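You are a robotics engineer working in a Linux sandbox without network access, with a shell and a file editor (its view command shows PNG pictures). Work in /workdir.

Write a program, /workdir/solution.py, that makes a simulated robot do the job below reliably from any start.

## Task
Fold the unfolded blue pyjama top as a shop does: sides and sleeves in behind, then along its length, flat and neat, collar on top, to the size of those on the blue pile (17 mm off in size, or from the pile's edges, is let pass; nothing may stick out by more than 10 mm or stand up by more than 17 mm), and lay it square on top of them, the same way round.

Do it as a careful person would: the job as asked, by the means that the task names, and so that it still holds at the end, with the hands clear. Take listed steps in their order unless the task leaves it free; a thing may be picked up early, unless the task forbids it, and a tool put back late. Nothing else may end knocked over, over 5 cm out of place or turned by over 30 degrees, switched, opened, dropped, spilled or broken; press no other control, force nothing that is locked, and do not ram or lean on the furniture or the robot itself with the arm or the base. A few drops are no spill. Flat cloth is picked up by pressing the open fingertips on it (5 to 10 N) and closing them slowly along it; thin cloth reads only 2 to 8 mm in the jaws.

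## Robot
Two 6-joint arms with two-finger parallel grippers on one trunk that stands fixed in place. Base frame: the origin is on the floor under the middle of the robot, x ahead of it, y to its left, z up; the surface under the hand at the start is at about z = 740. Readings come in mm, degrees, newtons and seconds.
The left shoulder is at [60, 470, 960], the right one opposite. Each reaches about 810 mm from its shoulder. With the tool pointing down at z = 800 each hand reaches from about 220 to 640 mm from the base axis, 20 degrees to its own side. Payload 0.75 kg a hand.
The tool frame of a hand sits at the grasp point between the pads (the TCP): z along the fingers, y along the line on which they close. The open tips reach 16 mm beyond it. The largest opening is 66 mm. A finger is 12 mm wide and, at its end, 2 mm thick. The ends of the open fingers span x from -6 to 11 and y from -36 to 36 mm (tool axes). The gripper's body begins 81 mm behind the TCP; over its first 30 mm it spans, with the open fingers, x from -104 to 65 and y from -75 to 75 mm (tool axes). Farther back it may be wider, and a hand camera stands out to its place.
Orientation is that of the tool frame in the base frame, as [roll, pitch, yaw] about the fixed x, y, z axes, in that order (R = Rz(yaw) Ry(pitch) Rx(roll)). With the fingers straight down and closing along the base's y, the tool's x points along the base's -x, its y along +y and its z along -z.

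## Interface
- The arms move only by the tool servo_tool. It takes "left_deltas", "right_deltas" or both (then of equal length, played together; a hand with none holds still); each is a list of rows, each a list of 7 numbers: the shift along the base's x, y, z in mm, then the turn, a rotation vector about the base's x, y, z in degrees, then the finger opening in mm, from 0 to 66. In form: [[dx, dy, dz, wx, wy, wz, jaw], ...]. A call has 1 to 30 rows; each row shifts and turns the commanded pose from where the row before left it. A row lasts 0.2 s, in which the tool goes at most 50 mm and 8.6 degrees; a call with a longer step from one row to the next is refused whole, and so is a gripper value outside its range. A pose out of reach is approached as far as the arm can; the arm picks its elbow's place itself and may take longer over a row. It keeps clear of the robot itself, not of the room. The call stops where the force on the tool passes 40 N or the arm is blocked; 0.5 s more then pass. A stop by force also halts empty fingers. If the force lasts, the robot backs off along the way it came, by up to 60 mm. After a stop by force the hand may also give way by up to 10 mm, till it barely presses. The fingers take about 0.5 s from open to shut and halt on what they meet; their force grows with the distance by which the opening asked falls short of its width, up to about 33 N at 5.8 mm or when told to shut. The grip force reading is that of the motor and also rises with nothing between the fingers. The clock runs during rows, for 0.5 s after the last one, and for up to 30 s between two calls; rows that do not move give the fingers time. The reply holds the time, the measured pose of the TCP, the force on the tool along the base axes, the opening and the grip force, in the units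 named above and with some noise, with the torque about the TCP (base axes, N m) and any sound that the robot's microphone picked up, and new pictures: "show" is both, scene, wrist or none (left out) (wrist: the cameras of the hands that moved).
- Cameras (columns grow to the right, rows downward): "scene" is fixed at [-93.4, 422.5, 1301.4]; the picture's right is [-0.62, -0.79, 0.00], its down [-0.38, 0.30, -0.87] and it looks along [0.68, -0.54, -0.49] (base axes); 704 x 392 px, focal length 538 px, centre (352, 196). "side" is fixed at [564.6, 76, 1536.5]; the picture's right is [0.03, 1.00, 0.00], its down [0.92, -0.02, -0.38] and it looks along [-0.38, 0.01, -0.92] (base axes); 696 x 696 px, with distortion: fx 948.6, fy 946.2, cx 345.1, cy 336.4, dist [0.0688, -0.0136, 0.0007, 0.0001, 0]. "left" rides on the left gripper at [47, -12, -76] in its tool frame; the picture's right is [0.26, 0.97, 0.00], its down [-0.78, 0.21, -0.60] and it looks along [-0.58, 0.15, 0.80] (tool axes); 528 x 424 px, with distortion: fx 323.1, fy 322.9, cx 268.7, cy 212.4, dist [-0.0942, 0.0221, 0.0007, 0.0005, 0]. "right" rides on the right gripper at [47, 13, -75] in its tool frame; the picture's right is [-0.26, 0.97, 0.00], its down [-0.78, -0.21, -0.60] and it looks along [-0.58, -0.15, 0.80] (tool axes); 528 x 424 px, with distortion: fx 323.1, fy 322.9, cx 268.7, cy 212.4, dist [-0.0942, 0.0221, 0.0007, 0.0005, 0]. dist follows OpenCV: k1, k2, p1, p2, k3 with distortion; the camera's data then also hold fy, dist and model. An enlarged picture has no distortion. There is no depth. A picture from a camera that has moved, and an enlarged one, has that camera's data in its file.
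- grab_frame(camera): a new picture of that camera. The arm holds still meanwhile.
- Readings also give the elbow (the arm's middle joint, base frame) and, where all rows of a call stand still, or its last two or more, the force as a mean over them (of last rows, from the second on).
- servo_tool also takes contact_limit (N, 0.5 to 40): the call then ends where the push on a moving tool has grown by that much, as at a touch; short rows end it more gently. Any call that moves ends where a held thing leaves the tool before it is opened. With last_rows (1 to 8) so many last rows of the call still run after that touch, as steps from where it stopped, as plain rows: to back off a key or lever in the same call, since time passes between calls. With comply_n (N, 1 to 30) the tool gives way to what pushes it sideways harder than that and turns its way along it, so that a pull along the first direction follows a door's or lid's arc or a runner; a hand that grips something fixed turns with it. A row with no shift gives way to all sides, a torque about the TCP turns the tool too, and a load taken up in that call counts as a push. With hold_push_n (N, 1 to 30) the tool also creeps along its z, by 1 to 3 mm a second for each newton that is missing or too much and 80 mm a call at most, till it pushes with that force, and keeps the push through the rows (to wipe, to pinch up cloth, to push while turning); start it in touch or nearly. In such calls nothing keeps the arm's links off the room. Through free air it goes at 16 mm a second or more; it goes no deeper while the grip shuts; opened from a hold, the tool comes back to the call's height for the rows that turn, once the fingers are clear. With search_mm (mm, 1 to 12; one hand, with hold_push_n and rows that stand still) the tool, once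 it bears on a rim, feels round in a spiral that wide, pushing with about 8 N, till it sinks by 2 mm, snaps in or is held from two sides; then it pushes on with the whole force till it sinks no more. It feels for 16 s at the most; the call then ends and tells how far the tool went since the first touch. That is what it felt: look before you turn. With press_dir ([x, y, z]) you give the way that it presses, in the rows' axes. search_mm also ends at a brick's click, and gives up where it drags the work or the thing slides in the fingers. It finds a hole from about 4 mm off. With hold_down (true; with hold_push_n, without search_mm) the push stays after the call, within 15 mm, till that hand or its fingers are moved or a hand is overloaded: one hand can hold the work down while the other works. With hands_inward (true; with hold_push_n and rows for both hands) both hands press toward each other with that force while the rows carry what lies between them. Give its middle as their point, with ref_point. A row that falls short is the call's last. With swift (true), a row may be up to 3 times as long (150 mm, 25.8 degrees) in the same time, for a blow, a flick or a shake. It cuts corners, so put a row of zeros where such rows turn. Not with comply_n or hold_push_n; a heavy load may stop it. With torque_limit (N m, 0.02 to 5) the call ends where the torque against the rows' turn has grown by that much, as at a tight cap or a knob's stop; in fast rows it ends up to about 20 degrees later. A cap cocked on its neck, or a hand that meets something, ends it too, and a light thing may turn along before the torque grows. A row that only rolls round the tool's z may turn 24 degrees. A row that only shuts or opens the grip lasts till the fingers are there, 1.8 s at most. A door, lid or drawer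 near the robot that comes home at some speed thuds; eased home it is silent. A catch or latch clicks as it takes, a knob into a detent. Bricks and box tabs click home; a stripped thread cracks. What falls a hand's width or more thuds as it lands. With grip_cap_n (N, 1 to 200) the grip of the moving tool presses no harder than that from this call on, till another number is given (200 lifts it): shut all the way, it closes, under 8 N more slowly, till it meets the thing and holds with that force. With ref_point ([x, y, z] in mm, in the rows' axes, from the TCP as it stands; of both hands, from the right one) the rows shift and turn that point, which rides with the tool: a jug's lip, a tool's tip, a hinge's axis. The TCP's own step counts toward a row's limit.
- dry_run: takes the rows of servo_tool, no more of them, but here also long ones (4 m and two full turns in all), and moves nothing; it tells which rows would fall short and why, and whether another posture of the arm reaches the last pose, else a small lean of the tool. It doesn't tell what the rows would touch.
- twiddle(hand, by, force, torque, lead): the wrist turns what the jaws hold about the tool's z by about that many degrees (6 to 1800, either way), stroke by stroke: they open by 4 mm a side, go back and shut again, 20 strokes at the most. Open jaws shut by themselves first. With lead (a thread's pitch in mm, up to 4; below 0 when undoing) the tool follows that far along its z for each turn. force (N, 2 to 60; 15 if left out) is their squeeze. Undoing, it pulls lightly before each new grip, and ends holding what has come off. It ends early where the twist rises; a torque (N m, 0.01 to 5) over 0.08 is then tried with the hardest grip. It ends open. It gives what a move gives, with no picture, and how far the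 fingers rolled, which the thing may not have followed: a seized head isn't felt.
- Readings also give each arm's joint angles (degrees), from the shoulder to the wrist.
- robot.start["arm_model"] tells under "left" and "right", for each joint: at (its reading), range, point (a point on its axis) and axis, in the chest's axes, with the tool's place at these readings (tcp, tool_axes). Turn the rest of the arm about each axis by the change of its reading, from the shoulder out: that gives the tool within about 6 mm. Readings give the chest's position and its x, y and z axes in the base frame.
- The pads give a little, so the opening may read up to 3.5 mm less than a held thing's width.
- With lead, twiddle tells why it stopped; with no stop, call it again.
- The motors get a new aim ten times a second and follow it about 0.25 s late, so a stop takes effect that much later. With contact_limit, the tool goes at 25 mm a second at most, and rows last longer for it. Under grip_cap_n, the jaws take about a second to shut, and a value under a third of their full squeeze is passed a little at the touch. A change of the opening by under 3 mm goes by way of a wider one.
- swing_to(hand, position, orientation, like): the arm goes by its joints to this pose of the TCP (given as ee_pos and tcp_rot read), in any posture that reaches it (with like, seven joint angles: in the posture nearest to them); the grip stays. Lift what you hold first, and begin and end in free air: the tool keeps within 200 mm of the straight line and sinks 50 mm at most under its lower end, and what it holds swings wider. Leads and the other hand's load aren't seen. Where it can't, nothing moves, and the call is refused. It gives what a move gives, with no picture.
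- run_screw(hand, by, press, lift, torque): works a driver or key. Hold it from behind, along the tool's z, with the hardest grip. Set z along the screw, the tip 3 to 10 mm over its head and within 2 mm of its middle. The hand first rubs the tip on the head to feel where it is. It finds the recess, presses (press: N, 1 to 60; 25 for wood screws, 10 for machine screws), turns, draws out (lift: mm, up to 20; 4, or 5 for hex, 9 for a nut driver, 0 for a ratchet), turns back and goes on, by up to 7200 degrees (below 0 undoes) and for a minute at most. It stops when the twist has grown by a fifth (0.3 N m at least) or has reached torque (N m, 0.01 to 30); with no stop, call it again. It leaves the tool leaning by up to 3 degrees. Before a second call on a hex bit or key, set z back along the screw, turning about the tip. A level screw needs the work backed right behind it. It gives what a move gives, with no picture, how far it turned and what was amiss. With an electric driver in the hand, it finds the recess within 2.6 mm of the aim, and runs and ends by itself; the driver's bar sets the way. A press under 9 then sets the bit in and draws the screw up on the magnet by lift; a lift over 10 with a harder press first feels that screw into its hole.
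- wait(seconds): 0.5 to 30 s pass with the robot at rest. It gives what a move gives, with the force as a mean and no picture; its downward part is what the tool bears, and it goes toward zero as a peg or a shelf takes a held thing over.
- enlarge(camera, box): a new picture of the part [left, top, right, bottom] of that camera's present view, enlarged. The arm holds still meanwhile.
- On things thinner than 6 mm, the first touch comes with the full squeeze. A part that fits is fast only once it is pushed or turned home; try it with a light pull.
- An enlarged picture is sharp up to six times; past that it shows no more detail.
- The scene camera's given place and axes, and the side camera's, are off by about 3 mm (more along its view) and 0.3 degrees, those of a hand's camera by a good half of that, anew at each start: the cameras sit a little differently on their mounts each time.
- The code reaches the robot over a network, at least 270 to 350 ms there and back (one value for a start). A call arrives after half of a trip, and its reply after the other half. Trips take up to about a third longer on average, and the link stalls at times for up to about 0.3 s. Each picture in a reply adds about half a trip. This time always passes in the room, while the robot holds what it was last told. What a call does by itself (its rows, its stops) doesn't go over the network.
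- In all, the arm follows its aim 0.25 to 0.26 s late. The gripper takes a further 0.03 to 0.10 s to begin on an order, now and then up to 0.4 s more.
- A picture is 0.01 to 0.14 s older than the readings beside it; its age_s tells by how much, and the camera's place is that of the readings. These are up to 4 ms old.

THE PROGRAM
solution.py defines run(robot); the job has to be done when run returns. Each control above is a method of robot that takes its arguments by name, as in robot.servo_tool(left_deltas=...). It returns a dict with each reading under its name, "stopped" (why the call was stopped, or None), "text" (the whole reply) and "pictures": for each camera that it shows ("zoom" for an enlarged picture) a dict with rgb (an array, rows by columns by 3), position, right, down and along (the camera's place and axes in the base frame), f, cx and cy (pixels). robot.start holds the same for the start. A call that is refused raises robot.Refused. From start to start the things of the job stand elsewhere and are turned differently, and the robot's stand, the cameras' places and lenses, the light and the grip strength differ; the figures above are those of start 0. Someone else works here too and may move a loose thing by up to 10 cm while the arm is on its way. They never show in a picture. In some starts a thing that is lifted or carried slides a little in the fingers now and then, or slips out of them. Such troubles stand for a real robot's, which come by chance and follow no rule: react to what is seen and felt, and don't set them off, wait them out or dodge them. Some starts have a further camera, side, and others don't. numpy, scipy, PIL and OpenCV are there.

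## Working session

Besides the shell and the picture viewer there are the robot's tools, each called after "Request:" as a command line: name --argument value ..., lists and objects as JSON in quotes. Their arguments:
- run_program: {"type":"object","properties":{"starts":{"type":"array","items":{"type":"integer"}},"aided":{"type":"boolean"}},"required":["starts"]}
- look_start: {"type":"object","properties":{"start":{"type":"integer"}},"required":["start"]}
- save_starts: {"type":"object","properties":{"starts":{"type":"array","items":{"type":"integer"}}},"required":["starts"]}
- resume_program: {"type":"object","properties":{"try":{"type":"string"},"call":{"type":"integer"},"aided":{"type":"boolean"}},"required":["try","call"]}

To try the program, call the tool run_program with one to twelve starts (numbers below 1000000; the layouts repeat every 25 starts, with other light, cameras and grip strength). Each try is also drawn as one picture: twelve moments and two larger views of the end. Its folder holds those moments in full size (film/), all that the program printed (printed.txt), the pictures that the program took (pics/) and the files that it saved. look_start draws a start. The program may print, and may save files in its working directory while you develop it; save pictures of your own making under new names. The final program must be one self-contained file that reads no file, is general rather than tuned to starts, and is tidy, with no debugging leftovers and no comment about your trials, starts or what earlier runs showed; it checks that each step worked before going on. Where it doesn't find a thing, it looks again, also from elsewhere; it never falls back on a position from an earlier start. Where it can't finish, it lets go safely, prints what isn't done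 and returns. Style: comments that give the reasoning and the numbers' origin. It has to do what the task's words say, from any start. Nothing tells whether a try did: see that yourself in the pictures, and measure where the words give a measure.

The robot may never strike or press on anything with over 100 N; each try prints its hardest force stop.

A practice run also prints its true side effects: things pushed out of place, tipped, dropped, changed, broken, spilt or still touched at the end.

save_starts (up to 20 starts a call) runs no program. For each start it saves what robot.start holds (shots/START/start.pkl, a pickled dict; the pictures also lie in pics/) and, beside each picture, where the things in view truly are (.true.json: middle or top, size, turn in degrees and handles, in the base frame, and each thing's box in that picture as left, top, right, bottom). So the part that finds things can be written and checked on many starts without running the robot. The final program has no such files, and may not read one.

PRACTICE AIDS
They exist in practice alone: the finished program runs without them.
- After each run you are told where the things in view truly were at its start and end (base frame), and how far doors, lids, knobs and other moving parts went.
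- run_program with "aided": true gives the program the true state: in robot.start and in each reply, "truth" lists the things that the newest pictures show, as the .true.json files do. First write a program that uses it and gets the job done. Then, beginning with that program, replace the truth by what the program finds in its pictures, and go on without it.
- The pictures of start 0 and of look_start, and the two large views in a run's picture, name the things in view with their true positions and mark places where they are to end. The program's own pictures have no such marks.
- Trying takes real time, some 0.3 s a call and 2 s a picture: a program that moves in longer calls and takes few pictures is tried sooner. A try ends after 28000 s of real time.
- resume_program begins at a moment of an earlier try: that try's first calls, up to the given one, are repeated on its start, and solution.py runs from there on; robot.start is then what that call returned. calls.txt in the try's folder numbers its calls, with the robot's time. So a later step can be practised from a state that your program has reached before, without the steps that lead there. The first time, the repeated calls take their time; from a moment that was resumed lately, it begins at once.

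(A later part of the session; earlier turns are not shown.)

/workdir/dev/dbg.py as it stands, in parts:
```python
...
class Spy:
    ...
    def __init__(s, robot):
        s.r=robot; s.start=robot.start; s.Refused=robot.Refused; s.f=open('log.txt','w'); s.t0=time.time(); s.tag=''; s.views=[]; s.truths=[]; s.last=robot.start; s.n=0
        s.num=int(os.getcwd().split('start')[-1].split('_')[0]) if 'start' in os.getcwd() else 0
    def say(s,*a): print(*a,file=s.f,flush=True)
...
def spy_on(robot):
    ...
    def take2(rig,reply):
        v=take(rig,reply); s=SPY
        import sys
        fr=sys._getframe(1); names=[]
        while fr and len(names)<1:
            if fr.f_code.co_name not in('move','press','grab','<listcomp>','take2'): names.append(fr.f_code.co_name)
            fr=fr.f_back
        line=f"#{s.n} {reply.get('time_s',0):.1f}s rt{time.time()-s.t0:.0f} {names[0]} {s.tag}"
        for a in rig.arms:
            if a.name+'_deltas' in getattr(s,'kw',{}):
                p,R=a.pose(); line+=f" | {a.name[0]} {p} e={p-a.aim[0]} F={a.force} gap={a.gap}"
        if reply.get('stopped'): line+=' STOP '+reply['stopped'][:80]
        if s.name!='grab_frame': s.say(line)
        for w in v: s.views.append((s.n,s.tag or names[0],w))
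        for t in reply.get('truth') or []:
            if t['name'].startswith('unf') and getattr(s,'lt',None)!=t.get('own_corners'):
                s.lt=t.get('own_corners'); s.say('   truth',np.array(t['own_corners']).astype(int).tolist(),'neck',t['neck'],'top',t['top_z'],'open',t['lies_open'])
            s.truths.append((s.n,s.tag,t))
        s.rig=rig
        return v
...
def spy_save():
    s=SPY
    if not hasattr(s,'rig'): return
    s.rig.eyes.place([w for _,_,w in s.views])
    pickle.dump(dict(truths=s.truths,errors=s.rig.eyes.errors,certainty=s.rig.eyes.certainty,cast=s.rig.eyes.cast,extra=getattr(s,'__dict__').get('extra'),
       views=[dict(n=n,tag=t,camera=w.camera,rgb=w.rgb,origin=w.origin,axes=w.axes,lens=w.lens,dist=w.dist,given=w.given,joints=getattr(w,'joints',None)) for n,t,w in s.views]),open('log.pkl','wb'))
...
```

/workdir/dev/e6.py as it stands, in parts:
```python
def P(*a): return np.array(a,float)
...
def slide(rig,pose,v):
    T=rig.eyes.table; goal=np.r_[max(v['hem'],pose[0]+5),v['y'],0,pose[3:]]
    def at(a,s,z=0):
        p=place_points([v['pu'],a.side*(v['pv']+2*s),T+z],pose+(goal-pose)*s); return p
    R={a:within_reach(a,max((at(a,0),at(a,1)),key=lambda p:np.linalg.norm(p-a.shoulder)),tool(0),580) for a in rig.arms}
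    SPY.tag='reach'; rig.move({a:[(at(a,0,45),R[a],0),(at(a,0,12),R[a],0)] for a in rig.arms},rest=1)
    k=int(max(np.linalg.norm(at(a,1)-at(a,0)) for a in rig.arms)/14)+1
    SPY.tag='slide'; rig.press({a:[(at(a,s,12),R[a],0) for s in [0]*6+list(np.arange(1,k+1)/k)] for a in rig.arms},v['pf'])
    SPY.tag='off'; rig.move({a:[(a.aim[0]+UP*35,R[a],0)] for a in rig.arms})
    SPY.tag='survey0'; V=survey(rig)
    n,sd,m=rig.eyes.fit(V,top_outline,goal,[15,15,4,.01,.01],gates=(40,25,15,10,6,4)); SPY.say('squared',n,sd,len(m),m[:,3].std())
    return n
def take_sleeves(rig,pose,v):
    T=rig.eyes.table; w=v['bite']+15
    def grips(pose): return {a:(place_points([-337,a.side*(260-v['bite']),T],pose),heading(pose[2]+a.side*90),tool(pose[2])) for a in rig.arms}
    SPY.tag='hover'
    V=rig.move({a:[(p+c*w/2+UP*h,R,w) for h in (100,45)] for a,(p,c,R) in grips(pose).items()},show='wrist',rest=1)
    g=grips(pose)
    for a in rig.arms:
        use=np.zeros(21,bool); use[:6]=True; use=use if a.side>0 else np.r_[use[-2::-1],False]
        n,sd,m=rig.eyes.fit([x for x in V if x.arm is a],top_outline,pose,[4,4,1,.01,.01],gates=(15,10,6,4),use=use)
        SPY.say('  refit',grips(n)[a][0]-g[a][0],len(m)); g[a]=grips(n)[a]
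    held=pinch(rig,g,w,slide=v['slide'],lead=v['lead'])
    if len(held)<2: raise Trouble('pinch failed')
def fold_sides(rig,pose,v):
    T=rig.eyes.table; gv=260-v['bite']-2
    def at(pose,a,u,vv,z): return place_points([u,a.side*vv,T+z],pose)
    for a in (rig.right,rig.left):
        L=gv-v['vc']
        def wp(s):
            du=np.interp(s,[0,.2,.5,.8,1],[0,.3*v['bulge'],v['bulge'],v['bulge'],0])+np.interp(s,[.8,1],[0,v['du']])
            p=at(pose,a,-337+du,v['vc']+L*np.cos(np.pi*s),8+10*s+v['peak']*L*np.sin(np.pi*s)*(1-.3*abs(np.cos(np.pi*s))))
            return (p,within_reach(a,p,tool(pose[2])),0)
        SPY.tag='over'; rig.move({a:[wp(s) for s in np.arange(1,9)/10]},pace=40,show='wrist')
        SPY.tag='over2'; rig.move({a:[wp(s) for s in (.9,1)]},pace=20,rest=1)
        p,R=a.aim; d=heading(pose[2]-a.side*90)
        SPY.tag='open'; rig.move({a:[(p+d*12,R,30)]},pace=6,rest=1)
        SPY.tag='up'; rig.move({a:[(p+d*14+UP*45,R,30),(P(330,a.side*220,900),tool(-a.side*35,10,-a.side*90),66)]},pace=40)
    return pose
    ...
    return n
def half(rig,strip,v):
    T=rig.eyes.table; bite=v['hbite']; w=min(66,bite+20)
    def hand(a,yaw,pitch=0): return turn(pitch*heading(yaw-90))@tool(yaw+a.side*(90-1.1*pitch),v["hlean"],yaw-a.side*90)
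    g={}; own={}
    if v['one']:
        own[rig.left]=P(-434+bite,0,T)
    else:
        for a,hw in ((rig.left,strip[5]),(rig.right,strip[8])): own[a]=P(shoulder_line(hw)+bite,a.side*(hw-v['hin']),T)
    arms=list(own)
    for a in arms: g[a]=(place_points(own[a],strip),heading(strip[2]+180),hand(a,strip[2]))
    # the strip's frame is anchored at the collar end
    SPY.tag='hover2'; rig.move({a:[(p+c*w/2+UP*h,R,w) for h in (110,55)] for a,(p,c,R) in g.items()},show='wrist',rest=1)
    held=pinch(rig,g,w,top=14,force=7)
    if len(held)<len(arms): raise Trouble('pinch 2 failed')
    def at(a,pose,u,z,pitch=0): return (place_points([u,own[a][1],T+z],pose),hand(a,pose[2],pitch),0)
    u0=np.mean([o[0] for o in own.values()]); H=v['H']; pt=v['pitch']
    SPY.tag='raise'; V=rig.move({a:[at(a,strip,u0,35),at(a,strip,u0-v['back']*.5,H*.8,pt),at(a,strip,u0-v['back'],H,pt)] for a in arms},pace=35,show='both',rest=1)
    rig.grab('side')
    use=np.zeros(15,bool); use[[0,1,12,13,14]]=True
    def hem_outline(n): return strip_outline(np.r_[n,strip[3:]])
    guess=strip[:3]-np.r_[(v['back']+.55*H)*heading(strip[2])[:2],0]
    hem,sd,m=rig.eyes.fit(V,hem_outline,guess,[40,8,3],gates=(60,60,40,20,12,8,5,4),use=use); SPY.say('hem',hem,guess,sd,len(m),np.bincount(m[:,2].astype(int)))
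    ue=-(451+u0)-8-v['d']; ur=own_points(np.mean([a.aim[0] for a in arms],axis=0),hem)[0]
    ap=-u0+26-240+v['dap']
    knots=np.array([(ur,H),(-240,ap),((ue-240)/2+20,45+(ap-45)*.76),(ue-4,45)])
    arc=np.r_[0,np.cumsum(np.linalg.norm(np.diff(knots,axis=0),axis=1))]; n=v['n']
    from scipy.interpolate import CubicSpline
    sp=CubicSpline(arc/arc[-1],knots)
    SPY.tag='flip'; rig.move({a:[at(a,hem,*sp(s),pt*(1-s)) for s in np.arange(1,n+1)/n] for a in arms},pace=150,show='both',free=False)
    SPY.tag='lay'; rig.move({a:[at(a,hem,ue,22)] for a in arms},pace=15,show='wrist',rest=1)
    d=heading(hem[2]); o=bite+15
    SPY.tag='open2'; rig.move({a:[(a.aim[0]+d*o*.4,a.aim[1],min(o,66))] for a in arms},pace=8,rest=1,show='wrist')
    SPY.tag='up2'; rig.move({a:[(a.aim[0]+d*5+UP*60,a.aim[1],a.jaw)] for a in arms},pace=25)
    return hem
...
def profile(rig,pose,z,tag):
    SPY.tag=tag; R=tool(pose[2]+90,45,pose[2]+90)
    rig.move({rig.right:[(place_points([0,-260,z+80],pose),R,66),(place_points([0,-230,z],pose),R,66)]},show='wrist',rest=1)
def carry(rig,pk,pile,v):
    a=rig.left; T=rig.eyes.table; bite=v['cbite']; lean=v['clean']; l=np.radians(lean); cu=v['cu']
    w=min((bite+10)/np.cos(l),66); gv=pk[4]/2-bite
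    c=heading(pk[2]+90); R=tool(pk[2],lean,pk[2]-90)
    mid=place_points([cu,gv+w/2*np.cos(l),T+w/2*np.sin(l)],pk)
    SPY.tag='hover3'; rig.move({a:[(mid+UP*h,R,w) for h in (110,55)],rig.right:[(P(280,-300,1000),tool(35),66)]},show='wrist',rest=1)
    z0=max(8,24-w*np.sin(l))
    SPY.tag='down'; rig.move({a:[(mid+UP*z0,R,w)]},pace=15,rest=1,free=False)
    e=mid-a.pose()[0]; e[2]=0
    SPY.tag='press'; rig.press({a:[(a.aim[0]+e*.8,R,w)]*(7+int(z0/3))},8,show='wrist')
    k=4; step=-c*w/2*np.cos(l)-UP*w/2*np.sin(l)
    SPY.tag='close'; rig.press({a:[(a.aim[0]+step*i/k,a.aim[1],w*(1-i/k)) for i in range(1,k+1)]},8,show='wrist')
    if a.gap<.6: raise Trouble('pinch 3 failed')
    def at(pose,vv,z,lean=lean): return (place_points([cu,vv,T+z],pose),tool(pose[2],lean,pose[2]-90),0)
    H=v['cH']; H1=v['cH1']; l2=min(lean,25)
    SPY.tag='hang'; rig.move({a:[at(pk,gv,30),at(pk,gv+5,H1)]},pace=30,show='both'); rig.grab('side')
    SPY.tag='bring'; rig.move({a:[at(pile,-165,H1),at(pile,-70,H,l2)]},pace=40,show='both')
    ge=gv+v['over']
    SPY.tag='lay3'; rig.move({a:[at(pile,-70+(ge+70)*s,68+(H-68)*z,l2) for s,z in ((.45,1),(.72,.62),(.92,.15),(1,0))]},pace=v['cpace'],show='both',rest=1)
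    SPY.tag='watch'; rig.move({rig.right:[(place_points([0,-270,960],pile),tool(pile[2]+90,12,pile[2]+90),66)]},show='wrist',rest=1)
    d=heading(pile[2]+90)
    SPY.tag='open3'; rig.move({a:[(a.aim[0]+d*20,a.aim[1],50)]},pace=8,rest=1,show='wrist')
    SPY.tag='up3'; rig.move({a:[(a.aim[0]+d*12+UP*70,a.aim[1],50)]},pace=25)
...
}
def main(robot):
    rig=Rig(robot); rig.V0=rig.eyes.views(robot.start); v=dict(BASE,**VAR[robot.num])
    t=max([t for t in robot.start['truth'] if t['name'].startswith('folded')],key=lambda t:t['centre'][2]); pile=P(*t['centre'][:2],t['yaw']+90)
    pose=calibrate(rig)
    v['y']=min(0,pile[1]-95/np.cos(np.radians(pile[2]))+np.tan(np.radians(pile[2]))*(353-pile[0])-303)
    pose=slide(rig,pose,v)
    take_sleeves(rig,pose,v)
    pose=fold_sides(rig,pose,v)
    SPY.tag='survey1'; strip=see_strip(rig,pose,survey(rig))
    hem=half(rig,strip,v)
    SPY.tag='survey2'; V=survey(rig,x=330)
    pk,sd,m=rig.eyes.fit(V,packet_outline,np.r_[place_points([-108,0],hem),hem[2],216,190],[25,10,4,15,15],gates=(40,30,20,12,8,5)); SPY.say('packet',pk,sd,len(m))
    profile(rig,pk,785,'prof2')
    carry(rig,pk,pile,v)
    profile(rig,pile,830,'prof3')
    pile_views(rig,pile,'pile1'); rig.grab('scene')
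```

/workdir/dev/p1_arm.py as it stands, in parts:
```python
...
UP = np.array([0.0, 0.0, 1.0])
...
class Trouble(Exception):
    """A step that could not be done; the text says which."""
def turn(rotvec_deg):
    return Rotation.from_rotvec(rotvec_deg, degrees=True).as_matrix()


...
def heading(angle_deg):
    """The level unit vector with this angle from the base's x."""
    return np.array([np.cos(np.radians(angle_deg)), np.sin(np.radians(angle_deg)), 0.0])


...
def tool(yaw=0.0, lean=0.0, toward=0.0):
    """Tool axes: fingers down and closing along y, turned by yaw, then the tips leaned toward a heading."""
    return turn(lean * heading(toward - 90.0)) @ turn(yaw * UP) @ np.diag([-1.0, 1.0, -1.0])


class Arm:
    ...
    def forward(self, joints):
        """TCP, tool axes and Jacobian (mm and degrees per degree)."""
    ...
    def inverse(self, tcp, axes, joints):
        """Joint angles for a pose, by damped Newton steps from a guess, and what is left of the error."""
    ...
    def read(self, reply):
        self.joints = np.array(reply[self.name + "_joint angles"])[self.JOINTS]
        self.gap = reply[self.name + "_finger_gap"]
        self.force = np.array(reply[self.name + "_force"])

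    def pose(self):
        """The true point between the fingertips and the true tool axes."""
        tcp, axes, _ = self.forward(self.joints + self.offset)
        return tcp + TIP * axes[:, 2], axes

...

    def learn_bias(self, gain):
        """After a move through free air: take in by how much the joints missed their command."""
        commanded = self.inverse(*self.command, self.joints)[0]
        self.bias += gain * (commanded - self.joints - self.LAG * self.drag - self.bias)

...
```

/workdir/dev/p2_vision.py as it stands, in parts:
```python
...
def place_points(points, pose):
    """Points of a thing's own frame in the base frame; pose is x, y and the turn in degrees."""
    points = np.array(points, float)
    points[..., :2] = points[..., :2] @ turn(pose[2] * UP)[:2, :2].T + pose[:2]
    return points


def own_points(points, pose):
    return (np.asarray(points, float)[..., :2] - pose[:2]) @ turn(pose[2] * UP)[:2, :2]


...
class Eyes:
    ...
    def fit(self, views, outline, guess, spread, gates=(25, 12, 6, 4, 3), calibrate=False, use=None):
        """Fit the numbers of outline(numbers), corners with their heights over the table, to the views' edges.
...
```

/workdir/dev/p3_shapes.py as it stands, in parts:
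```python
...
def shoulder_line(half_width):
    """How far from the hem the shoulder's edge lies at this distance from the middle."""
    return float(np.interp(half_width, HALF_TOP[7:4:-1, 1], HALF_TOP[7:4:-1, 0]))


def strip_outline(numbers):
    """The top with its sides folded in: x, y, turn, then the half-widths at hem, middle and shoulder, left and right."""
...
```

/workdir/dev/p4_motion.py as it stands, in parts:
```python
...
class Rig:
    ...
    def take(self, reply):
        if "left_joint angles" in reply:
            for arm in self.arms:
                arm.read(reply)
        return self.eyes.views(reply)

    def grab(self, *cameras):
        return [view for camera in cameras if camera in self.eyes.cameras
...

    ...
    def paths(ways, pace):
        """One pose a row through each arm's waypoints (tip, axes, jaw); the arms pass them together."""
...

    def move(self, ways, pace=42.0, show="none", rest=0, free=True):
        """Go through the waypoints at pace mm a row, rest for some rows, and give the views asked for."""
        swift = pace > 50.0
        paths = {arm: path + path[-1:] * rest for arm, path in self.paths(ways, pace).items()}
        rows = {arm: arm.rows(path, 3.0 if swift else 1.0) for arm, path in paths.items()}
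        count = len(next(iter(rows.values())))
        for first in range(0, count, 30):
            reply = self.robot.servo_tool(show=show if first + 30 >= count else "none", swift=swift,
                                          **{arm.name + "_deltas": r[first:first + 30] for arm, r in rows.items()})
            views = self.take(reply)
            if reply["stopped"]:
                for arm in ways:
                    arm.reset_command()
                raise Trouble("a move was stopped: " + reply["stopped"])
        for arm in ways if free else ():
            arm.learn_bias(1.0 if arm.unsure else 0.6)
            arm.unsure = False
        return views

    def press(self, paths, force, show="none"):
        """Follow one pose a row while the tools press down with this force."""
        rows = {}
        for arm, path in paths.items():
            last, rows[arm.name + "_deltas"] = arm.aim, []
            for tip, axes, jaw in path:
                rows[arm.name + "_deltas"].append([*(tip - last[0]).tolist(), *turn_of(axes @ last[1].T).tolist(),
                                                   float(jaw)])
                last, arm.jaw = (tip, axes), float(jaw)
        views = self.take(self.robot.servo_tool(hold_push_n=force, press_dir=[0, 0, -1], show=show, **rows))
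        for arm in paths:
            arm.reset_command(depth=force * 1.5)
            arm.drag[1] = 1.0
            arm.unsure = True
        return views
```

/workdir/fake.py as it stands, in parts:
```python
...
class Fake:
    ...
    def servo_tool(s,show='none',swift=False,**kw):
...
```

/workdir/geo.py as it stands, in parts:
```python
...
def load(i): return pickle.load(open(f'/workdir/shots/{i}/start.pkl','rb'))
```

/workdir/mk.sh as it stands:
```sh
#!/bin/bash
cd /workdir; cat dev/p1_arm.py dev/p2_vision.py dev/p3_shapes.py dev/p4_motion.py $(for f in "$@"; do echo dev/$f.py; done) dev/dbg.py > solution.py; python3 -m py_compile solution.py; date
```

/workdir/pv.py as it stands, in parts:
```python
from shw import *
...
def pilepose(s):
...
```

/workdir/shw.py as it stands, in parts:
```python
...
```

```bash
cd /workdir && python3 - <<'E'
from pv import *
for s in (107,101,110,100,123):
    d,l=L(f'010_start{s}'); pp=pilepose(s); c,sn=np.cos(np.radians(pp[2])),np.sin(np.radians(pp[2]))
    for tag in ('survey2','lay3','pile1'):
        t=[t for n,g,t in l['truths'] if g==tag and t['name'].startswith('unf')]
        if t: 
            t=t[-1]; C=np.array(t['corners']+[t['centre']]); q=(C[:,:2]-pp[:2])@np.array([[c,-sn],[sn,c]]) if tag!='survey2' else C[:,:2]
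            print(s,tag,np.c_[q,C[:,2]].round().astype(int).tolist(),t['top_z'])
E
```

```text
107 survey2 [[342, -99, 757], [546, -94, 751], [549, 84, 746], [341, 90, 749], [439, -6, 754]] 782.0
107 lay3 [[-100, -88, 804], [94, -120, 778], [85, 88, 800], [-84, 96, 797], [-2, -9, 798]] 829.0
107 pile1 [[-108, -87, 807], [93, -120, 777], [87, 86, 799], [-88, 98, 789], [-4, -9, 796]] 822.0
101 survey2 [[339, -121, 754], [550, -102, 751], [541, 73, 751], [330, 67, 748], [429, -20, 753]] 781.0
101 lay3 [[-101, -95, 791], [101, -139, 742], [85, 86, 811], [-80, 93, 793], [2, -17, 794]] 831.0
101 pile1 [[-102, -96, 790], [100, -137, 743], [88, 83, 814], [-82, 93, 788], [0, -17, 793]] 830.0
110 survey2 [[556, -119, 747], [558, 61, 746], [351, 65, 759], [349, -124, 749], [449, -30, 753]] 779.0
110 lay3 [[99, -119, 778], [94, 60, 789], [-79, 91, 797], [-106, -92, 803], [1, -14, 797]] 827.0
110 pile1 [[98, -120, 777], [96, 57, 791], [-80, 92, 795], [-108, -94, 797], [1, -15, 796]] 826.0
100 survey2 [[553, -99, 750], [567, 82, 753], [363, 104, 747], [339, -84, 761], [444, -1, 753]] 776.0
100 lay3 [[-101, -103, 803], [106, -131, 755], [80, 75, 814], [-83, 85, 788], [-4, -23, 794]] 828.0
100 pile1 [[-103, -103, 801], [105, -132, 753], [81, 75, 815], [-84, 85, 786], [-5, -24, 794]] 830.0
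123 survey2 [[555, -167, 746], [566, 20, 756], [356, 31, 747], [343, -158, 755], [445, -68, 753]] 779.0
123 lay3 [[-93, -106, 785], [114, -126, 743], [75, 86, 821], [-87, 82, 796], [0, -24, 791]] 838.0
123 pile1 [[-84, -115, 791], [113, -126, 743], [76, 85, 821], [-89, 83, 791], [-1, -24, 790]] 838.0
```

```bash
cd /workdir && python3 - <<'E'
a=open('dev/p1_arm.py').read()
old=a[a.index('    def learn_bias('):]
new='''    def learn(self, gain):
        """After a move through free air: take in by how much the joints missed their command."""
        commanded = self.inverse(*self.command, self.joints)[0]
        miss = commanded - self.joints - self.LAG * self.drag - self.bias
        if self.unsure:     # a press has sunk the command by an amount that shows only now
            sunk = (self.forward(self.joints)[2] @ miss)[2]
            self.command, self.unsure = (self.command[0] - sunk * UP, self.command[1]), False
        else:
            self.bias += gain * miss

    def reset_command(self):
        """After a stop: the robot takes the measured pose as its command."""
        self.command = self.forward(self.joints)[:2]
        self.aim = self.pose()
'''
open('dev/p1_arm.py','w').write(a.replace(old,new))
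m=open('dev/p4_motion.py').read()
m=m.replace('''        for arm in ways if free else ():
            arm.learn_bias(1.0 if arm.unsure else 0.6)
            arm.unsure = False
''','''        for arm in ways if gain else ():
            arm.learn(gain)
''').replace("rest=0, free=True)","rest=0, gain=0.5)")
old=m[m.index('    def press('):]
new='''    def press(self, paths, force, show="none"):
        """Follow one (shift, jaw) a row while the tools press down with this force."""
        rows = {arm.name + "_deltas": [[*np.asarray(shift, float).tolist(), 0.0, 0.0, 0.0, float(jaw)]
                                       for shift, jaw in path] for arm, path in paths.items()}
        views = self.take(self.robot.servo_tool(hold_push_n=force, press_dir=[0, 0, -1], show=show, **rows))
        for arm, path in paths.items():
            # The robot has sunk the command by itself: some 2 mm for each newton, the joints being soft.
            place = arm.command[0] + sum(shift for shift, _ in path)
            place[2] = arm.forward(arm.joints + arm.bias)[0][2] - 2.0 * force
            arm.command, arm.aim, arm.jaw = (place, arm.command[1]), arm.pose(), float(path[-1][1])
            arm.drag[1], arm.unsure = 1.0, True
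        return views
'''
open('dev/p4_motion.py','w').write(m.replace(old,new))
d=open('dev/dbg.py').read()
d=d.replace("s.truths=[];","s.truths=[]; s.joints=[];").replace("dict(truths=","dict(joints=s.joints,truths=")
d=d.replace("""                p,R=a.pose(); line""","""                s.joints.append(dict(n=s.n,tag=s.tag,arm=a.name,q=a.joints.copy(),cmd=a.command,qc=a.inverse(*a.command,a.joints)[0],drag=a.drag.copy(),bias=a.bias.copy(),unsure=a.unsure,press='hold_push_n' in s.kw,F=a.force,T=reply.get(a.name+'_wrist_torque'),J=a.forward(a.joints)[2]))
                p,R=a.pose(); line""")
open('dev/dbg.py','w').write(d)

s=open('dev/e6.py').read()
def swap(name,text):
    global s
    i=s.index('def '+name+'('); j=min(x for x in (s.find('\ndef ',i+1),s.find('\nBASE',i+1)) if x>0)
    s=s[:i]+text.strip('\n')+s[j:]
swap('pinch','''
def grip_pose(p,c,R,w):
    """tip point with the inner finger over p and the outer one on p's level; the finger axis outward"""
    y=R[:,1]*np.sign(R[:,1]@c)
    return p+(w/2+1)*np.r_[y[:2],-y[2]],y
def pinch(rig,grips,w,top=0,force=6):
    """grips: arm -> (inner finger point, outward, axes)"""
    G={a:grip_pose(*g,w) for a,g in grips.items()}
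    z0={a:max(8,9+top+w*y[2]) for a,(m,y) in G.items()}
    SPY.tag='down'; rig.move({a:[(G[a][0]+UP*z0[a],g[2],w)] for a,g in grips.items()},pace=15,rest=1,gain=.5 if top==0 else 0)
    n=7+int(max(z0.values())/3-2)
    SPY.tag='press'; rig.press({a:[((G[a][0]-a.pose()[0])*[.8,.8,0]*(i==0),w) for i in range(n)] for a in grips},force,show='wrist')
    k=4
    SPY.tag='close'; rig.press({a:[(G[a][1]*[-1,-1,1]*w/2/k,w*(1-i/k)) for i in range(1,k+1)] for a in grips},force,show='wrist')
    return [a for a in grips if a.gap>.6]
''')
s=s.replace("rig.press({a:[(at(a,s,12),R[a],0) for s in [0]*6+list(np.arange(1,k+1)/k)] for a in rig.arms},v['pf'])","rig.press({a:[((at(a,1)-at(a,0))/k*(i>=6),0) for i in range(6+k)] for a in rig.arms},v['pf'])")
s=s.replace("pinch(rig,g,w,slide=v['slide'],lead=v['lead'])","pinch(rig,g,w)")
s=s.replace("""rig.move({a:[wp(s) for s in np.arange(1,9)/10]},pace=40,show='wrist')""","""rig.move({a:[wp(s) for s in v['ss']]},pace=40 if len(v['ss'])>5 else 150,show='wrist')""")
swap('half','''
def half(rig,strip,v):
    T=rig.eyes.table; bite=v['hbite']; w=bite+v['hout']
    def hand(a,yaw,pitch=0,twist=0): return turn(pitch*heading(yaw-90))@tool(yaw+a.side*(90-twist),v["hlean"],yaw-a.side*90)
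    g={}; own={}; tp=v['tip']; tw=v['twist']
    for a,hw in ((rig.left,strip[5]),(rig.right,strip[8])): own[a]=P(shoulder_line(hw)+bite,a.side*(hw-v['hin']),T)
    arms=list(own)
    def first(a): return turn(-a.side*tw*UP)@hand(a,strip[2],tp)
    for a in arms: g[a]=(place_points(own[a],strip),heading(strip[2]+180),first(a))
    SPY.tag='hover2'; rig.move({a:[(grip_pose(*g[a],w)[0]+UP*h,g[a][2],w) for h in (110,50)] for a in arms},show='wrist',rest=1)
    held=pinch(rig,g,w,top=14,force=7)
    if len(held)<len(arms): raise Trouble('pinch 2 failed')
    def at(a,pose,u,z,pitch=0,twist=0): return (place_points([u,own[a][1],T+z],pose),hand(a,pose[2],pitch,twist),0)
    u0=np.mean([o[0] for o in own.values()]); H=v['H']; pt=v['pitch']
    SPY.tag='raise'; V=rig.move({a:[(at(a,strip,u0,35)[0],first(a),0),at(a,strip,u0-v['back']*.5,H*.8,pt,25),at(a,strip,u0-v['back'],H,pt,25)] for a in arms},pace=35,show='both',rest=1)
    rig.grab('side')
    use=np.zeros(15,bool); use[[0,1,12,13,14]]=True
    def hem_outline(n): return strip_outline(np.r_[n,strip[3:]])
    guess=strip[:3]-np.r_[(v['back']+.45*H)*heading(strip[2])[:2],0]
    hem,sd,m=rig.eyes.fit(V,hem_outline,guess,[40,8,2],gates=(60,60,40,20,12,8,5,4),use=use); SPY.say('hem',hem,guess,sd,len(m),np.bincount(m[:,2].astype(int)))
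    ue=-(451+u0)-8-v['d']; ur=own_points(np.mean([a.aim[0] for a in arms],axis=0),hem)[0]
    ap=v['apex']
    knots=np.array([(ur,H),(-240,ap),((ue-240)/2+20,45+(ap-45)*.72),(ue-4,45)])
    arc=np.r_[0,np.cumsum(np.linalg.norm(np.diff(knots,axis=0),axis=1))]
    from scipy.interpolate import CubicSpline
    sp=CubicSpline(arc/arc[-1],knots); ss=np.maximum(1-np.arange(2,-1,-1)*v['step']/arc[-1],.1)
    SPY.tag='flip'; rig.move({a:[at(a,hem,*sp(s),pt*(1-s),25*(1-s)) for s in ss] for a in arms},pace=150,show='both',gain=.7)
    SPY.tag='lay'; rig.move({a:[at(a,hem,ue,v['layz'])] for a in arms},pace=15,show='wrist',rest=1,gain=0)
    d=heading(hem[2]); o=bite+15
    SPY.tag='open2'; rig.move({a:[(a.aim[0]+d*o*v['sweep'],a.aim[1],min(o,66))] for a in arms},pace=8,rest=1,show='wrist',gain=0)
    SPY.tag='up2'; rig.move({a:[(a.aim[0]+d*8+UP*60,a.aim[1],a.jaw)] for a in arms},pace=25)
    return hem
''')
swap('carry','''
def carry(rig,pk,pile,v):
    a=rig.left; T=rig.eyes.table; bite=v['cbite']; lean=v['clean']; l=np.radians(lean); cu=v['cu']
    w=min((bite+14)/np.cos(l),66); gv=pk[4]/2-bite
    g=(place_points([cu,gv,T],pk),heading(pk[2]+90),tool(pk[2],lean,pk[2]-90))
    SPY.tag='hover3'; rig.move({a:[(grip_pose(*g,w)[0]+UP*h,g[2],w) for h in (110,55)],rig.right:[(P(280,-300,1000),tool(35),66)]},show='wrist',rest=1)
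    if not pinch(rig,{a:g},w,top=22,force=8): raise Trouble('pinch 3 failed')
    def at(pose,vv,z,du=0): return (place_points([cu+du,vv,T+z],pose),tool(pose[2],lean,pose[2]-90),0)
    H=v['cH']; H1=v['cH1']
    SPY.tag='hang'; rig.move({a:[at(pk,gv,30),at(pk,gv+5,H1)]},pace=30,show='both')
    SPY.tag='bring'; rig.move({a:[at(pile,-165,H1),at(pile,-70,H)]},pace=40)
    way=[at(pile,gv-55+p[0],42+p[1],*p[2:]) for p in v['way']]
    SPY.tag='lay3'; rig.move({a:way},pace=v['cpace'],show='both',rest=1,gain=0)
    d=heading(pile[2]+90)
    SPY.tag='open3'; rig.move({a:[(a.aim[0]+d*v['out'],a.aim[1],50)]},pace=10,rest=2,show='wrist')
    SPY.tag='up3'; rig.move({a:[(a.aim[0]+d*12+UP*70,a.aim[1],50)]},pace=25)
''')
i=s.index('BASE=');j=s.index('def main')
s=s[:i]+'''BASE=dict(bite=26,hem=690,pu=-170,pv=125,pf=4,vc=91,du=-20,bulge=5,peak=.6,ss=np.arange(1,9)/10,hbite=25,hout=16,hin=15,hlean=22,tip=14,twist=10,H=120,back=70,pitch=18,apex=150,step=140,d=8,layz=28,sweep=.3,
  cbite=35,clean=20,cu=5,cH=150,cH1=110,cpace=25,out=20,way=[(0,108),(45,70),(68,30),(70,24)])
SW=(.2,.5,.8)
DROP80=[(10,108),(55,80)]; DROP110=[(28,110)]; BACK=[(0,108),(50,70),(85,30),(80,16),(62,14)]; WIG=[(0,108),(45,70),(70,30),(70,20,14),(70,16,-14),(70,12,10),(68,10,0)]
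VAR={107:dict(),
 118:dict(way=DROP80,out=5,apex=120),
 124:dict(way=DROP110,out=5,ss=SW),
 101:dict(way=BACK,ss=SW,peak=.9,apex=170),
 110:dict(way=WIG,apex=120,tip=20),
 114:dict(cu=25,ss=SW,peak=.45,hbite=30),
 100:dict(cu=25,way=DROP80,out=5,apex=100,hin=22),
 120:dict(cH=120,cH1=95,way=[(10,75),(55,55),(70,24)],tip=8,sweep=0),
 102:dict(cH=120,cH1=95,way=[(10,75),(62,60)],out=5,cu=15,ss=SW,du=-12,vc=90),
 123:dict(way=DROP80,out=5,cbite=45,cu=15,layz=36,hbite=21),
}
'''+s[j:].replace("    profile(rig,pk,785,'prof2')\n","").replace("    profile(rig,pile,830,'prof3')\n","")
open('dev/e7.py','w').write(s)
E
./mk.sh e7 && for s in 107 101 110 114 100; do echo $s; python3 fake.py $s 2>&1 | tail -3; grep -A8 Trace /tmp/fake_start$s/log.txt; done
```

```text
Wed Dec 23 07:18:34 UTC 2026
107
unreachable left [157.5   4.3 897.2] 1.7962211505974865
unreachable left [157.5   4.3 897.2] 1.796221150597652
unreachable left [192.3  17.  883.9] 9.870207529751257
101
jump right [258.8 -97.1 804.9] [  1.2  -7.9  -0.2 -35.3   4.7  36.3]
jump right [ 252.9 -101.4  825.3] [  3.6  -4.2   1.3 -34.5   2.1  31.7]
unreachable right [ 593.  -103.2  783.9] 4.982964706667797
110
unreachable left [246.   13.8 806.2] 16.717483346523053
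unreachable left [229.1  13.8 826.6] 7.353904481289424
unreachable right [ 207.  -115.8  861.3] 21.19189376612269
114
unreachable left [455.7 146.9 865. ] 189.28548059143884
unreachable left [444.4 134.4 867.2] 189.4974332026745
unreachable left [441.6 131.1 866.9] 189.47057048415166
100
unreachable left [249.7 108.6 758.7] 30.420395966756143
unreachable left [254.7 108.3 757.4] 19.66641279982759
jump left [258.1 102.7 806.5] [ -1.1  -7.9  -0.6  36.4   6.6 -30.7]
```

```bash
cd /workdir && python3 - <<'E'
import pickle,numpy as np
np.set_printoptions(precision=0,suppress=True,linewidth=200)
g={}; exec(open('/workdir/solution.py').read(),g)
st=pickle.load(open('shots/24/start.pkl','rb')); tool,turn,heading,UP=g['tool'],g['turn'],g['heading'],g['UP']
a=g['Arm']('left',st)
def hand(lean,pitch,twist): return turn(pitch*heading(-90))@tool(90-twist,lean,-90)
for y in (120,70,20):
  for lean in (22,15):
    q=a.joints; print('y',y,'lean',lean)
    for x,z,R in ((265,850,turn(-10*UP)@hand(lean,14,0)),(265,745,turn(-10*UP)@hand(lean,14,0)),(265,745,turn(-20*UP)@hand(lean,14,0)),(245,836,hand(lean,18,25)),(210,860,hand(lean,18,25)),(210,860,hand(lean,10,25)),(320,890,hand(lean,12,16)),(500,770,hand(lean,0,0))):
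        tip=np.array([x,y,z]); q,e=a.inverse(tip-16*R[:,2],R,q); print('   ',x,z,q,round(e,1))
E
```

```text
y 120 lean 22
    265 850 [ 56.8   7.  126.6  14.7  21.7 121.5] 0.0
    265 745 [ 56.8  24.7 128.9  79.2   5.5  56. ] 0.0
    265 745 [ 54.   25.2 127.7  72.9  11.2  50.8] 0.0
    245 836 [ 65.4   7.2 131.2 -23.2  15.3 147.8] 0.0
    210 860 [ 71.8   1.5 132.5 -25.5  21.1 155.1] 0.0
    210 860 [ 66.8   2.  130.1   0.   23.9 129.7] 0.0
    320 890 [ 50.9   7.1 116.3   9.3  32.5 115.7] 0.0
    500 770 [ 31.4  46.4  74.5  24.7  49.9 106.8] 0.0
y 120 lean 15
    265 850 [ 60.    8.5 122.3  -1.4  28.8 139.2] 0.0
    265 745 [ 60.   24.9 125.1  -4.1   9.6 142. ] 0.0
    265 745 [ 57.7  25.  124.9  19.8  10.6 106.9] 0.0
    245 836 [ 67.7   9.1 126.1 -24.   25.8 150.2] 0.0
    210 860 [ 73.8   3.9 127.1 -24.3  31.3 155.2] 0.0
    210 860 [ 68.8   4.4 124.7  -6.5  33.4 137.3] 0.0
    320 890 [ 53.6   9.3 111.4  -0.7  40.2 126.4] 0.0
    500 770 [ 33.7  48.   69.4  15.3  55.1 115.7] 0.0
y 70 lean 22
    265 850 [ 61.2  13.3 117.    8.5  24.2 131.4] 0.0
    265 745 [ 61.2  29.  119.2  29.3   7.1 110.1] 0.0
    265 745 [ 58.6  29.4 118.2  48.3  11.8  80. ] 0.0
    245 836 [ 68.9  13.7 121.  -23.2  19.5 150.4] 0.0
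    210 860 [ 74.5   8.8 122.3 -25.   24.6 156.6] 0.0
    210 860 [ 70.1   9.2 120.   -3.   26.8 135.5] 0.0
    320 890 [ 55.6  13.5 106.9   5.3  34.9 123.5] 0.0
    500 770 [ 35.9  51.8  63.6  22.3  53.3 114.2] 0.0
y 70 lean 15
    265 850 [ 63.8  15.2 112.2  -3.8  32.4 144.8] 0.0
    265 745 [ 63.8  29.7 114.8  -7.7  15.3 149. ] 0.0
    265 745 [ 61.8  29.7 114.8   8.2  15.3 122.4] 0.0
    245 836 [ 70.7  15.9 115.5 -22.9  30.2 151.2] 0.0
    210 860 [ 76.   11.4 116.5 -23.3  35.  155.7] 0.0
    210 860 [ 71.7  11.8 114.2  -7.4  36.8 140.6] 0.0
    320 890 [ 57.8  16.1 101.3  -2.6  43.6 131.7] 0.0
    500 770 [ 38.   54.4  56.7  13.6  60.2 122.1] 0.0
y 20 lean 22
    265 850 [ 64.6  20.  106.3   4.2  27.9 138.6] 0.0
    265 745 [ 64.6  33.8 108.4   9.4  12.1 133.1] 0.0
    265 745 [ 62.3  34.2 107.6  29.1  15.1 102.9] 0.0
    245 836 [ 71.5  20.4 109.9 -21.7  24.3 150.8] 0.0
    210 860 [ 76.5  16.1 111.1 -23.4  28.7 156.2] 0.0
    210 860 [ 72.6  16.5 109.   -4.6  30.7 139.1] 0.0
    320 890 [ 59.4  20.5  96.2   2.4  38.4 129.4] 0.0
    500 770 [ 40.   59.4  48.3  19.6  59.2 121.8] 0.0
y 20 lean 15
    265 850 [ 66.8  22.1 100.8  -5.1  36.9 148.5] 0.0
    265 745 [ 66.8  35.  103.4  -8.4  21.6 152.2] 0.0
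    265 745 [ 65.1  34.9 103.6   2.9  21.1 130.7] 0.0
    245 836 [ 73.   22.9 103.8 -21.3  35.2 151. ] 0.0
    210 860 [ 77.7  18.9 104.8 -21.9  39.4 155.2] 0.0
    210 860 [ 73.9  19.3 102.6  -7.8  41.1 142.6] 0.0
    320 890 [ 61.2  23.4  89.7  -3.9  48.  135.7] 0.0
    500 770 [ 41.8  64.4  36.7  11.9  69.2 128.5] 0.0
```

```bash
cd /workdir; ls; ls dev; cat mk.sh; cat dev/p1_arm.py
```

```text
__pycache__
camfit.py
colors.py
dev
fake.py
geo.py
jerr.py
jfit.py
jfit2.py
jfit3.py
kfit.py
mk.sh
mont.py
pics
plan.py
pv.py
runs
sheet.py
shots
shw.py
solution.py
start0
summ.py
t_cal.py
t_model.py
t_shape.py
tmpl.py
tr.py
cal.pkl
dbg.py
e1.py
e2.py
e3.py
e4.py
e5.py
e6.py
e7.py
kin.py
lib0.py
p1_arm.py
p2_vision.py
p3_shapes.py
p4_motion.py
#!/bin/bash
cd /workdir; cat dev/p1_arm.py dev/p2_vision.py dev/p3_shapes.py dev/p4_motion.py $(for f in "$@"; do echo dev/$f.py; done) dev/dbg.py > solution.py; python3 -m py_compile solution.py; date
import numpy as np
import cv2
from scipy.spatial.transform import Rotation

UP = np.array([0.0, 0.0, 1.0])
TIP = 16.0            # the fingertips reach this far beyond the TCP
WIDE_OPEN = 66.0


class Trouble(Exception):
    """A step that could not be done; the text says which."""


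def turn(rotvec_deg):
    return Rotation.from_rotvec(rotvec_deg, degrees=True).as_matrix()


def turn_of(matrix):
    return Rotation.from_matrix(matrix).as_rotvec(degrees=True)


def heading(angle_deg):
    """The level unit vector with this angle from the base's x."""
    return np.array([np.cos(np.radians(angle_deg)), np.sin(np.radians(angle_deg)), 0.0])


def angle_of(vector):
    return float(np.degrees(np.arctan2(vector[1], vector[0])))


def wrap(angle_deg):
    return (angle_deg + 180.0) % 360.0 - 180.0


def tool(yaw=0.0, lean=0.0, toward=0.0):
    """Tool axes: fingers down and closing along y, turned by yaw, then the tips leaned toward a heading."""
    return turn(lean * heading(toward - 90.0)) @ turn(yaw * UP) @ np.diag([-1.0, 1.0, -1.0])


class Arm:
    """One arm: its kinematics, the errors of its readings, and the command it was last given.

    The motors' readings are off by a fixed angle in each joint, which the
    calibration finds. All planning is in true poses of the point between the
    fingertips; this class turns those into the rows of servo_tool.
    """

    JOINTS = [0, 1, 3, 4, 5, 6]     # the third entry of the readings is a dummy
    # Friction leaves each joint this many degrees behind its command (measured in free air).
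    LAG = np.array([0.15, 1.0, 0.45, 0.1, 0.22, 0.05])

    def __init__(self, name, start):
        self.name = name
        self.side = 1.0 if name == "left" else -1.0
        model, chest = start["arm_model"][name], np.array(start["chest position"])
        self.at = np.array(model["at"])[self.JOINTS]
        axis = np.array(model["axis"])[self.JOINTS]
        self.axis = axis / np.linalg.norm(axis, axis=1)[:, None]
        self.point = np.array(model["point"])[self.JOINTS] + chest
        self.limits = np.array(model["range"])[self.JOINTS].T
        self.tcp0 = np.array(model["tcp"]) + chest
        self.axes0 = Rotation.from_matrix(np.array(model["tool_axes"]).T).as_matrix()
        self.shoulder = self.point[1]
        self.offset = np.zeros(6)       # true joint angles less read ones
        self.drag = np.zeros(6)         # -1..1: the way each joint last moved
        self.bias = np.zeros(6)         # what the command needs beyond LAG
        self.unsure = False             # the robot has changed the command by an amount not known
        self.jaw = WIDE_OPEN
        self.read(start)
        self.command = self.forward(self.joints)[:2]
        self.aim = self.pose()

    def forward(self, joints):
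        """TCP, tool axes and Jacobian (mm and degrees per degree)."""
        rot, shift, axes, points = np.eye(3), np.zeros(3), [], []
        for axis, point, step in zip(self.axis, self.point, turn(self.axis * (joints - self.at)[:, None])):
            axes.append(rot @ axis)
            points.append(rot @ point + shift)
            shift = shift + rot @ (point - step @ point)
            rot = rot @ step
        tcp, axes = rot @ self.tcp0 + shift, np.array(axes)
        return tcp, rot @ self.axes0, np.vstack([np.radians(np.cross(axes, tcp - np.array(points))).T, axes.T])

    def inverse(self, tcp, axes, joints):
        """Joint angles for a pose, by damped Newton steps from a guess, and what is left of the error."""
        weight = np.array([1.0, 1.0, 1.0, 3.0, 3.0, 3.0])     # a degree counts as 3 mm, the hand being 200 mm long
        for _ in range(30):
            place, rot, jacobian = self.forward(joints)
            error = np.r_[tcp - place, turn_of(axes @ rot.T)] * weight
            if np.abs(error).max() < 0.03:
                break
            jacobian = jacobian * weight[:, None]
            step = np.linalg.solve(jacobian.T @ jacobian + 0.01 * np.eye(6), jacobian.T @ error)
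            joints = np.clip(joints + step / max(1.0, np.abs(step).max() / 15.0), *self.limits)
        return joints, float(np.linalg.norm(error))

    def read(self, reply):
        self.joints = np.array(reply[self.name + "_joint angles"])[self.JOINTS]
        self.gap = reply[self.name + "_finger_gap"]
        self.force = np.array(reply[self.name + "_force"])

    def pose(self):
        """The true point between the fingertips and the true tool axes."""
        tcp, axes, _ = self.forward(self.joints + self.offset)
        return tcp + TIP * axes[:, 2], axes

    def rows(self, path, stride=1.0):
        """Rows for a path of (tip, axes, jaw), the command running ahead by each joint's lag."""
        rows, joints = [], self.joints
        for tip, axes, jaw in path:
            goal = self.inverse(tip - TIP * axes[:, 2], axes, joints + self.offset)[0] - self.offset
            self.drag = np.clip(self.drag + (goal - joints) / 0.3, -1.0, 1.0)
            joints = goal
            place, rot, _ = self.forward(joints + self.LAG * self.drag + self.bias)
            shift, spin = place - self.command[0], turn_of(rot @ self.command[1].T)
            share = stride / max(stride, np.linalg.norm(shift) / 49.5, np.linalg.norm(spin) / 8.5)    # a row's limits
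            self.command = (self.command[0] + share * shift, turn(share * spin) @ self.command[1])
            self.aim, self.jaw = (tip, axes), float(np.clip(jaw, 0.0, WIDE_OPEN))
            rows.append([*(share * shift).tolist(), *(share * spin).tolist(), self.jaw])
        return rows

    def learn(self, gain):
        """After a move through free air: take in by how much the joints missed their command."""
        commanded = self.inverse(*self.command, self.joints)[0]
        miss = commanded - self.joints - self.LAG * self.drag - self.bias
        if self.unsure:     # a press has sunk the command by an amount that shows only now
            sunk = (self.forward(self.joints)[2] @ miss)[2]
            self.command, self.unsure = (self.command[0] - sunk * UP, self.command[1]), False
        else:
            self.bias += gain * miss

    def reset_command(self):
        """After a stop: the robot takes the measured pose as its command."""
        self.command = self.forward(self.joints)[:2]
        self.aim = self.pose()
```

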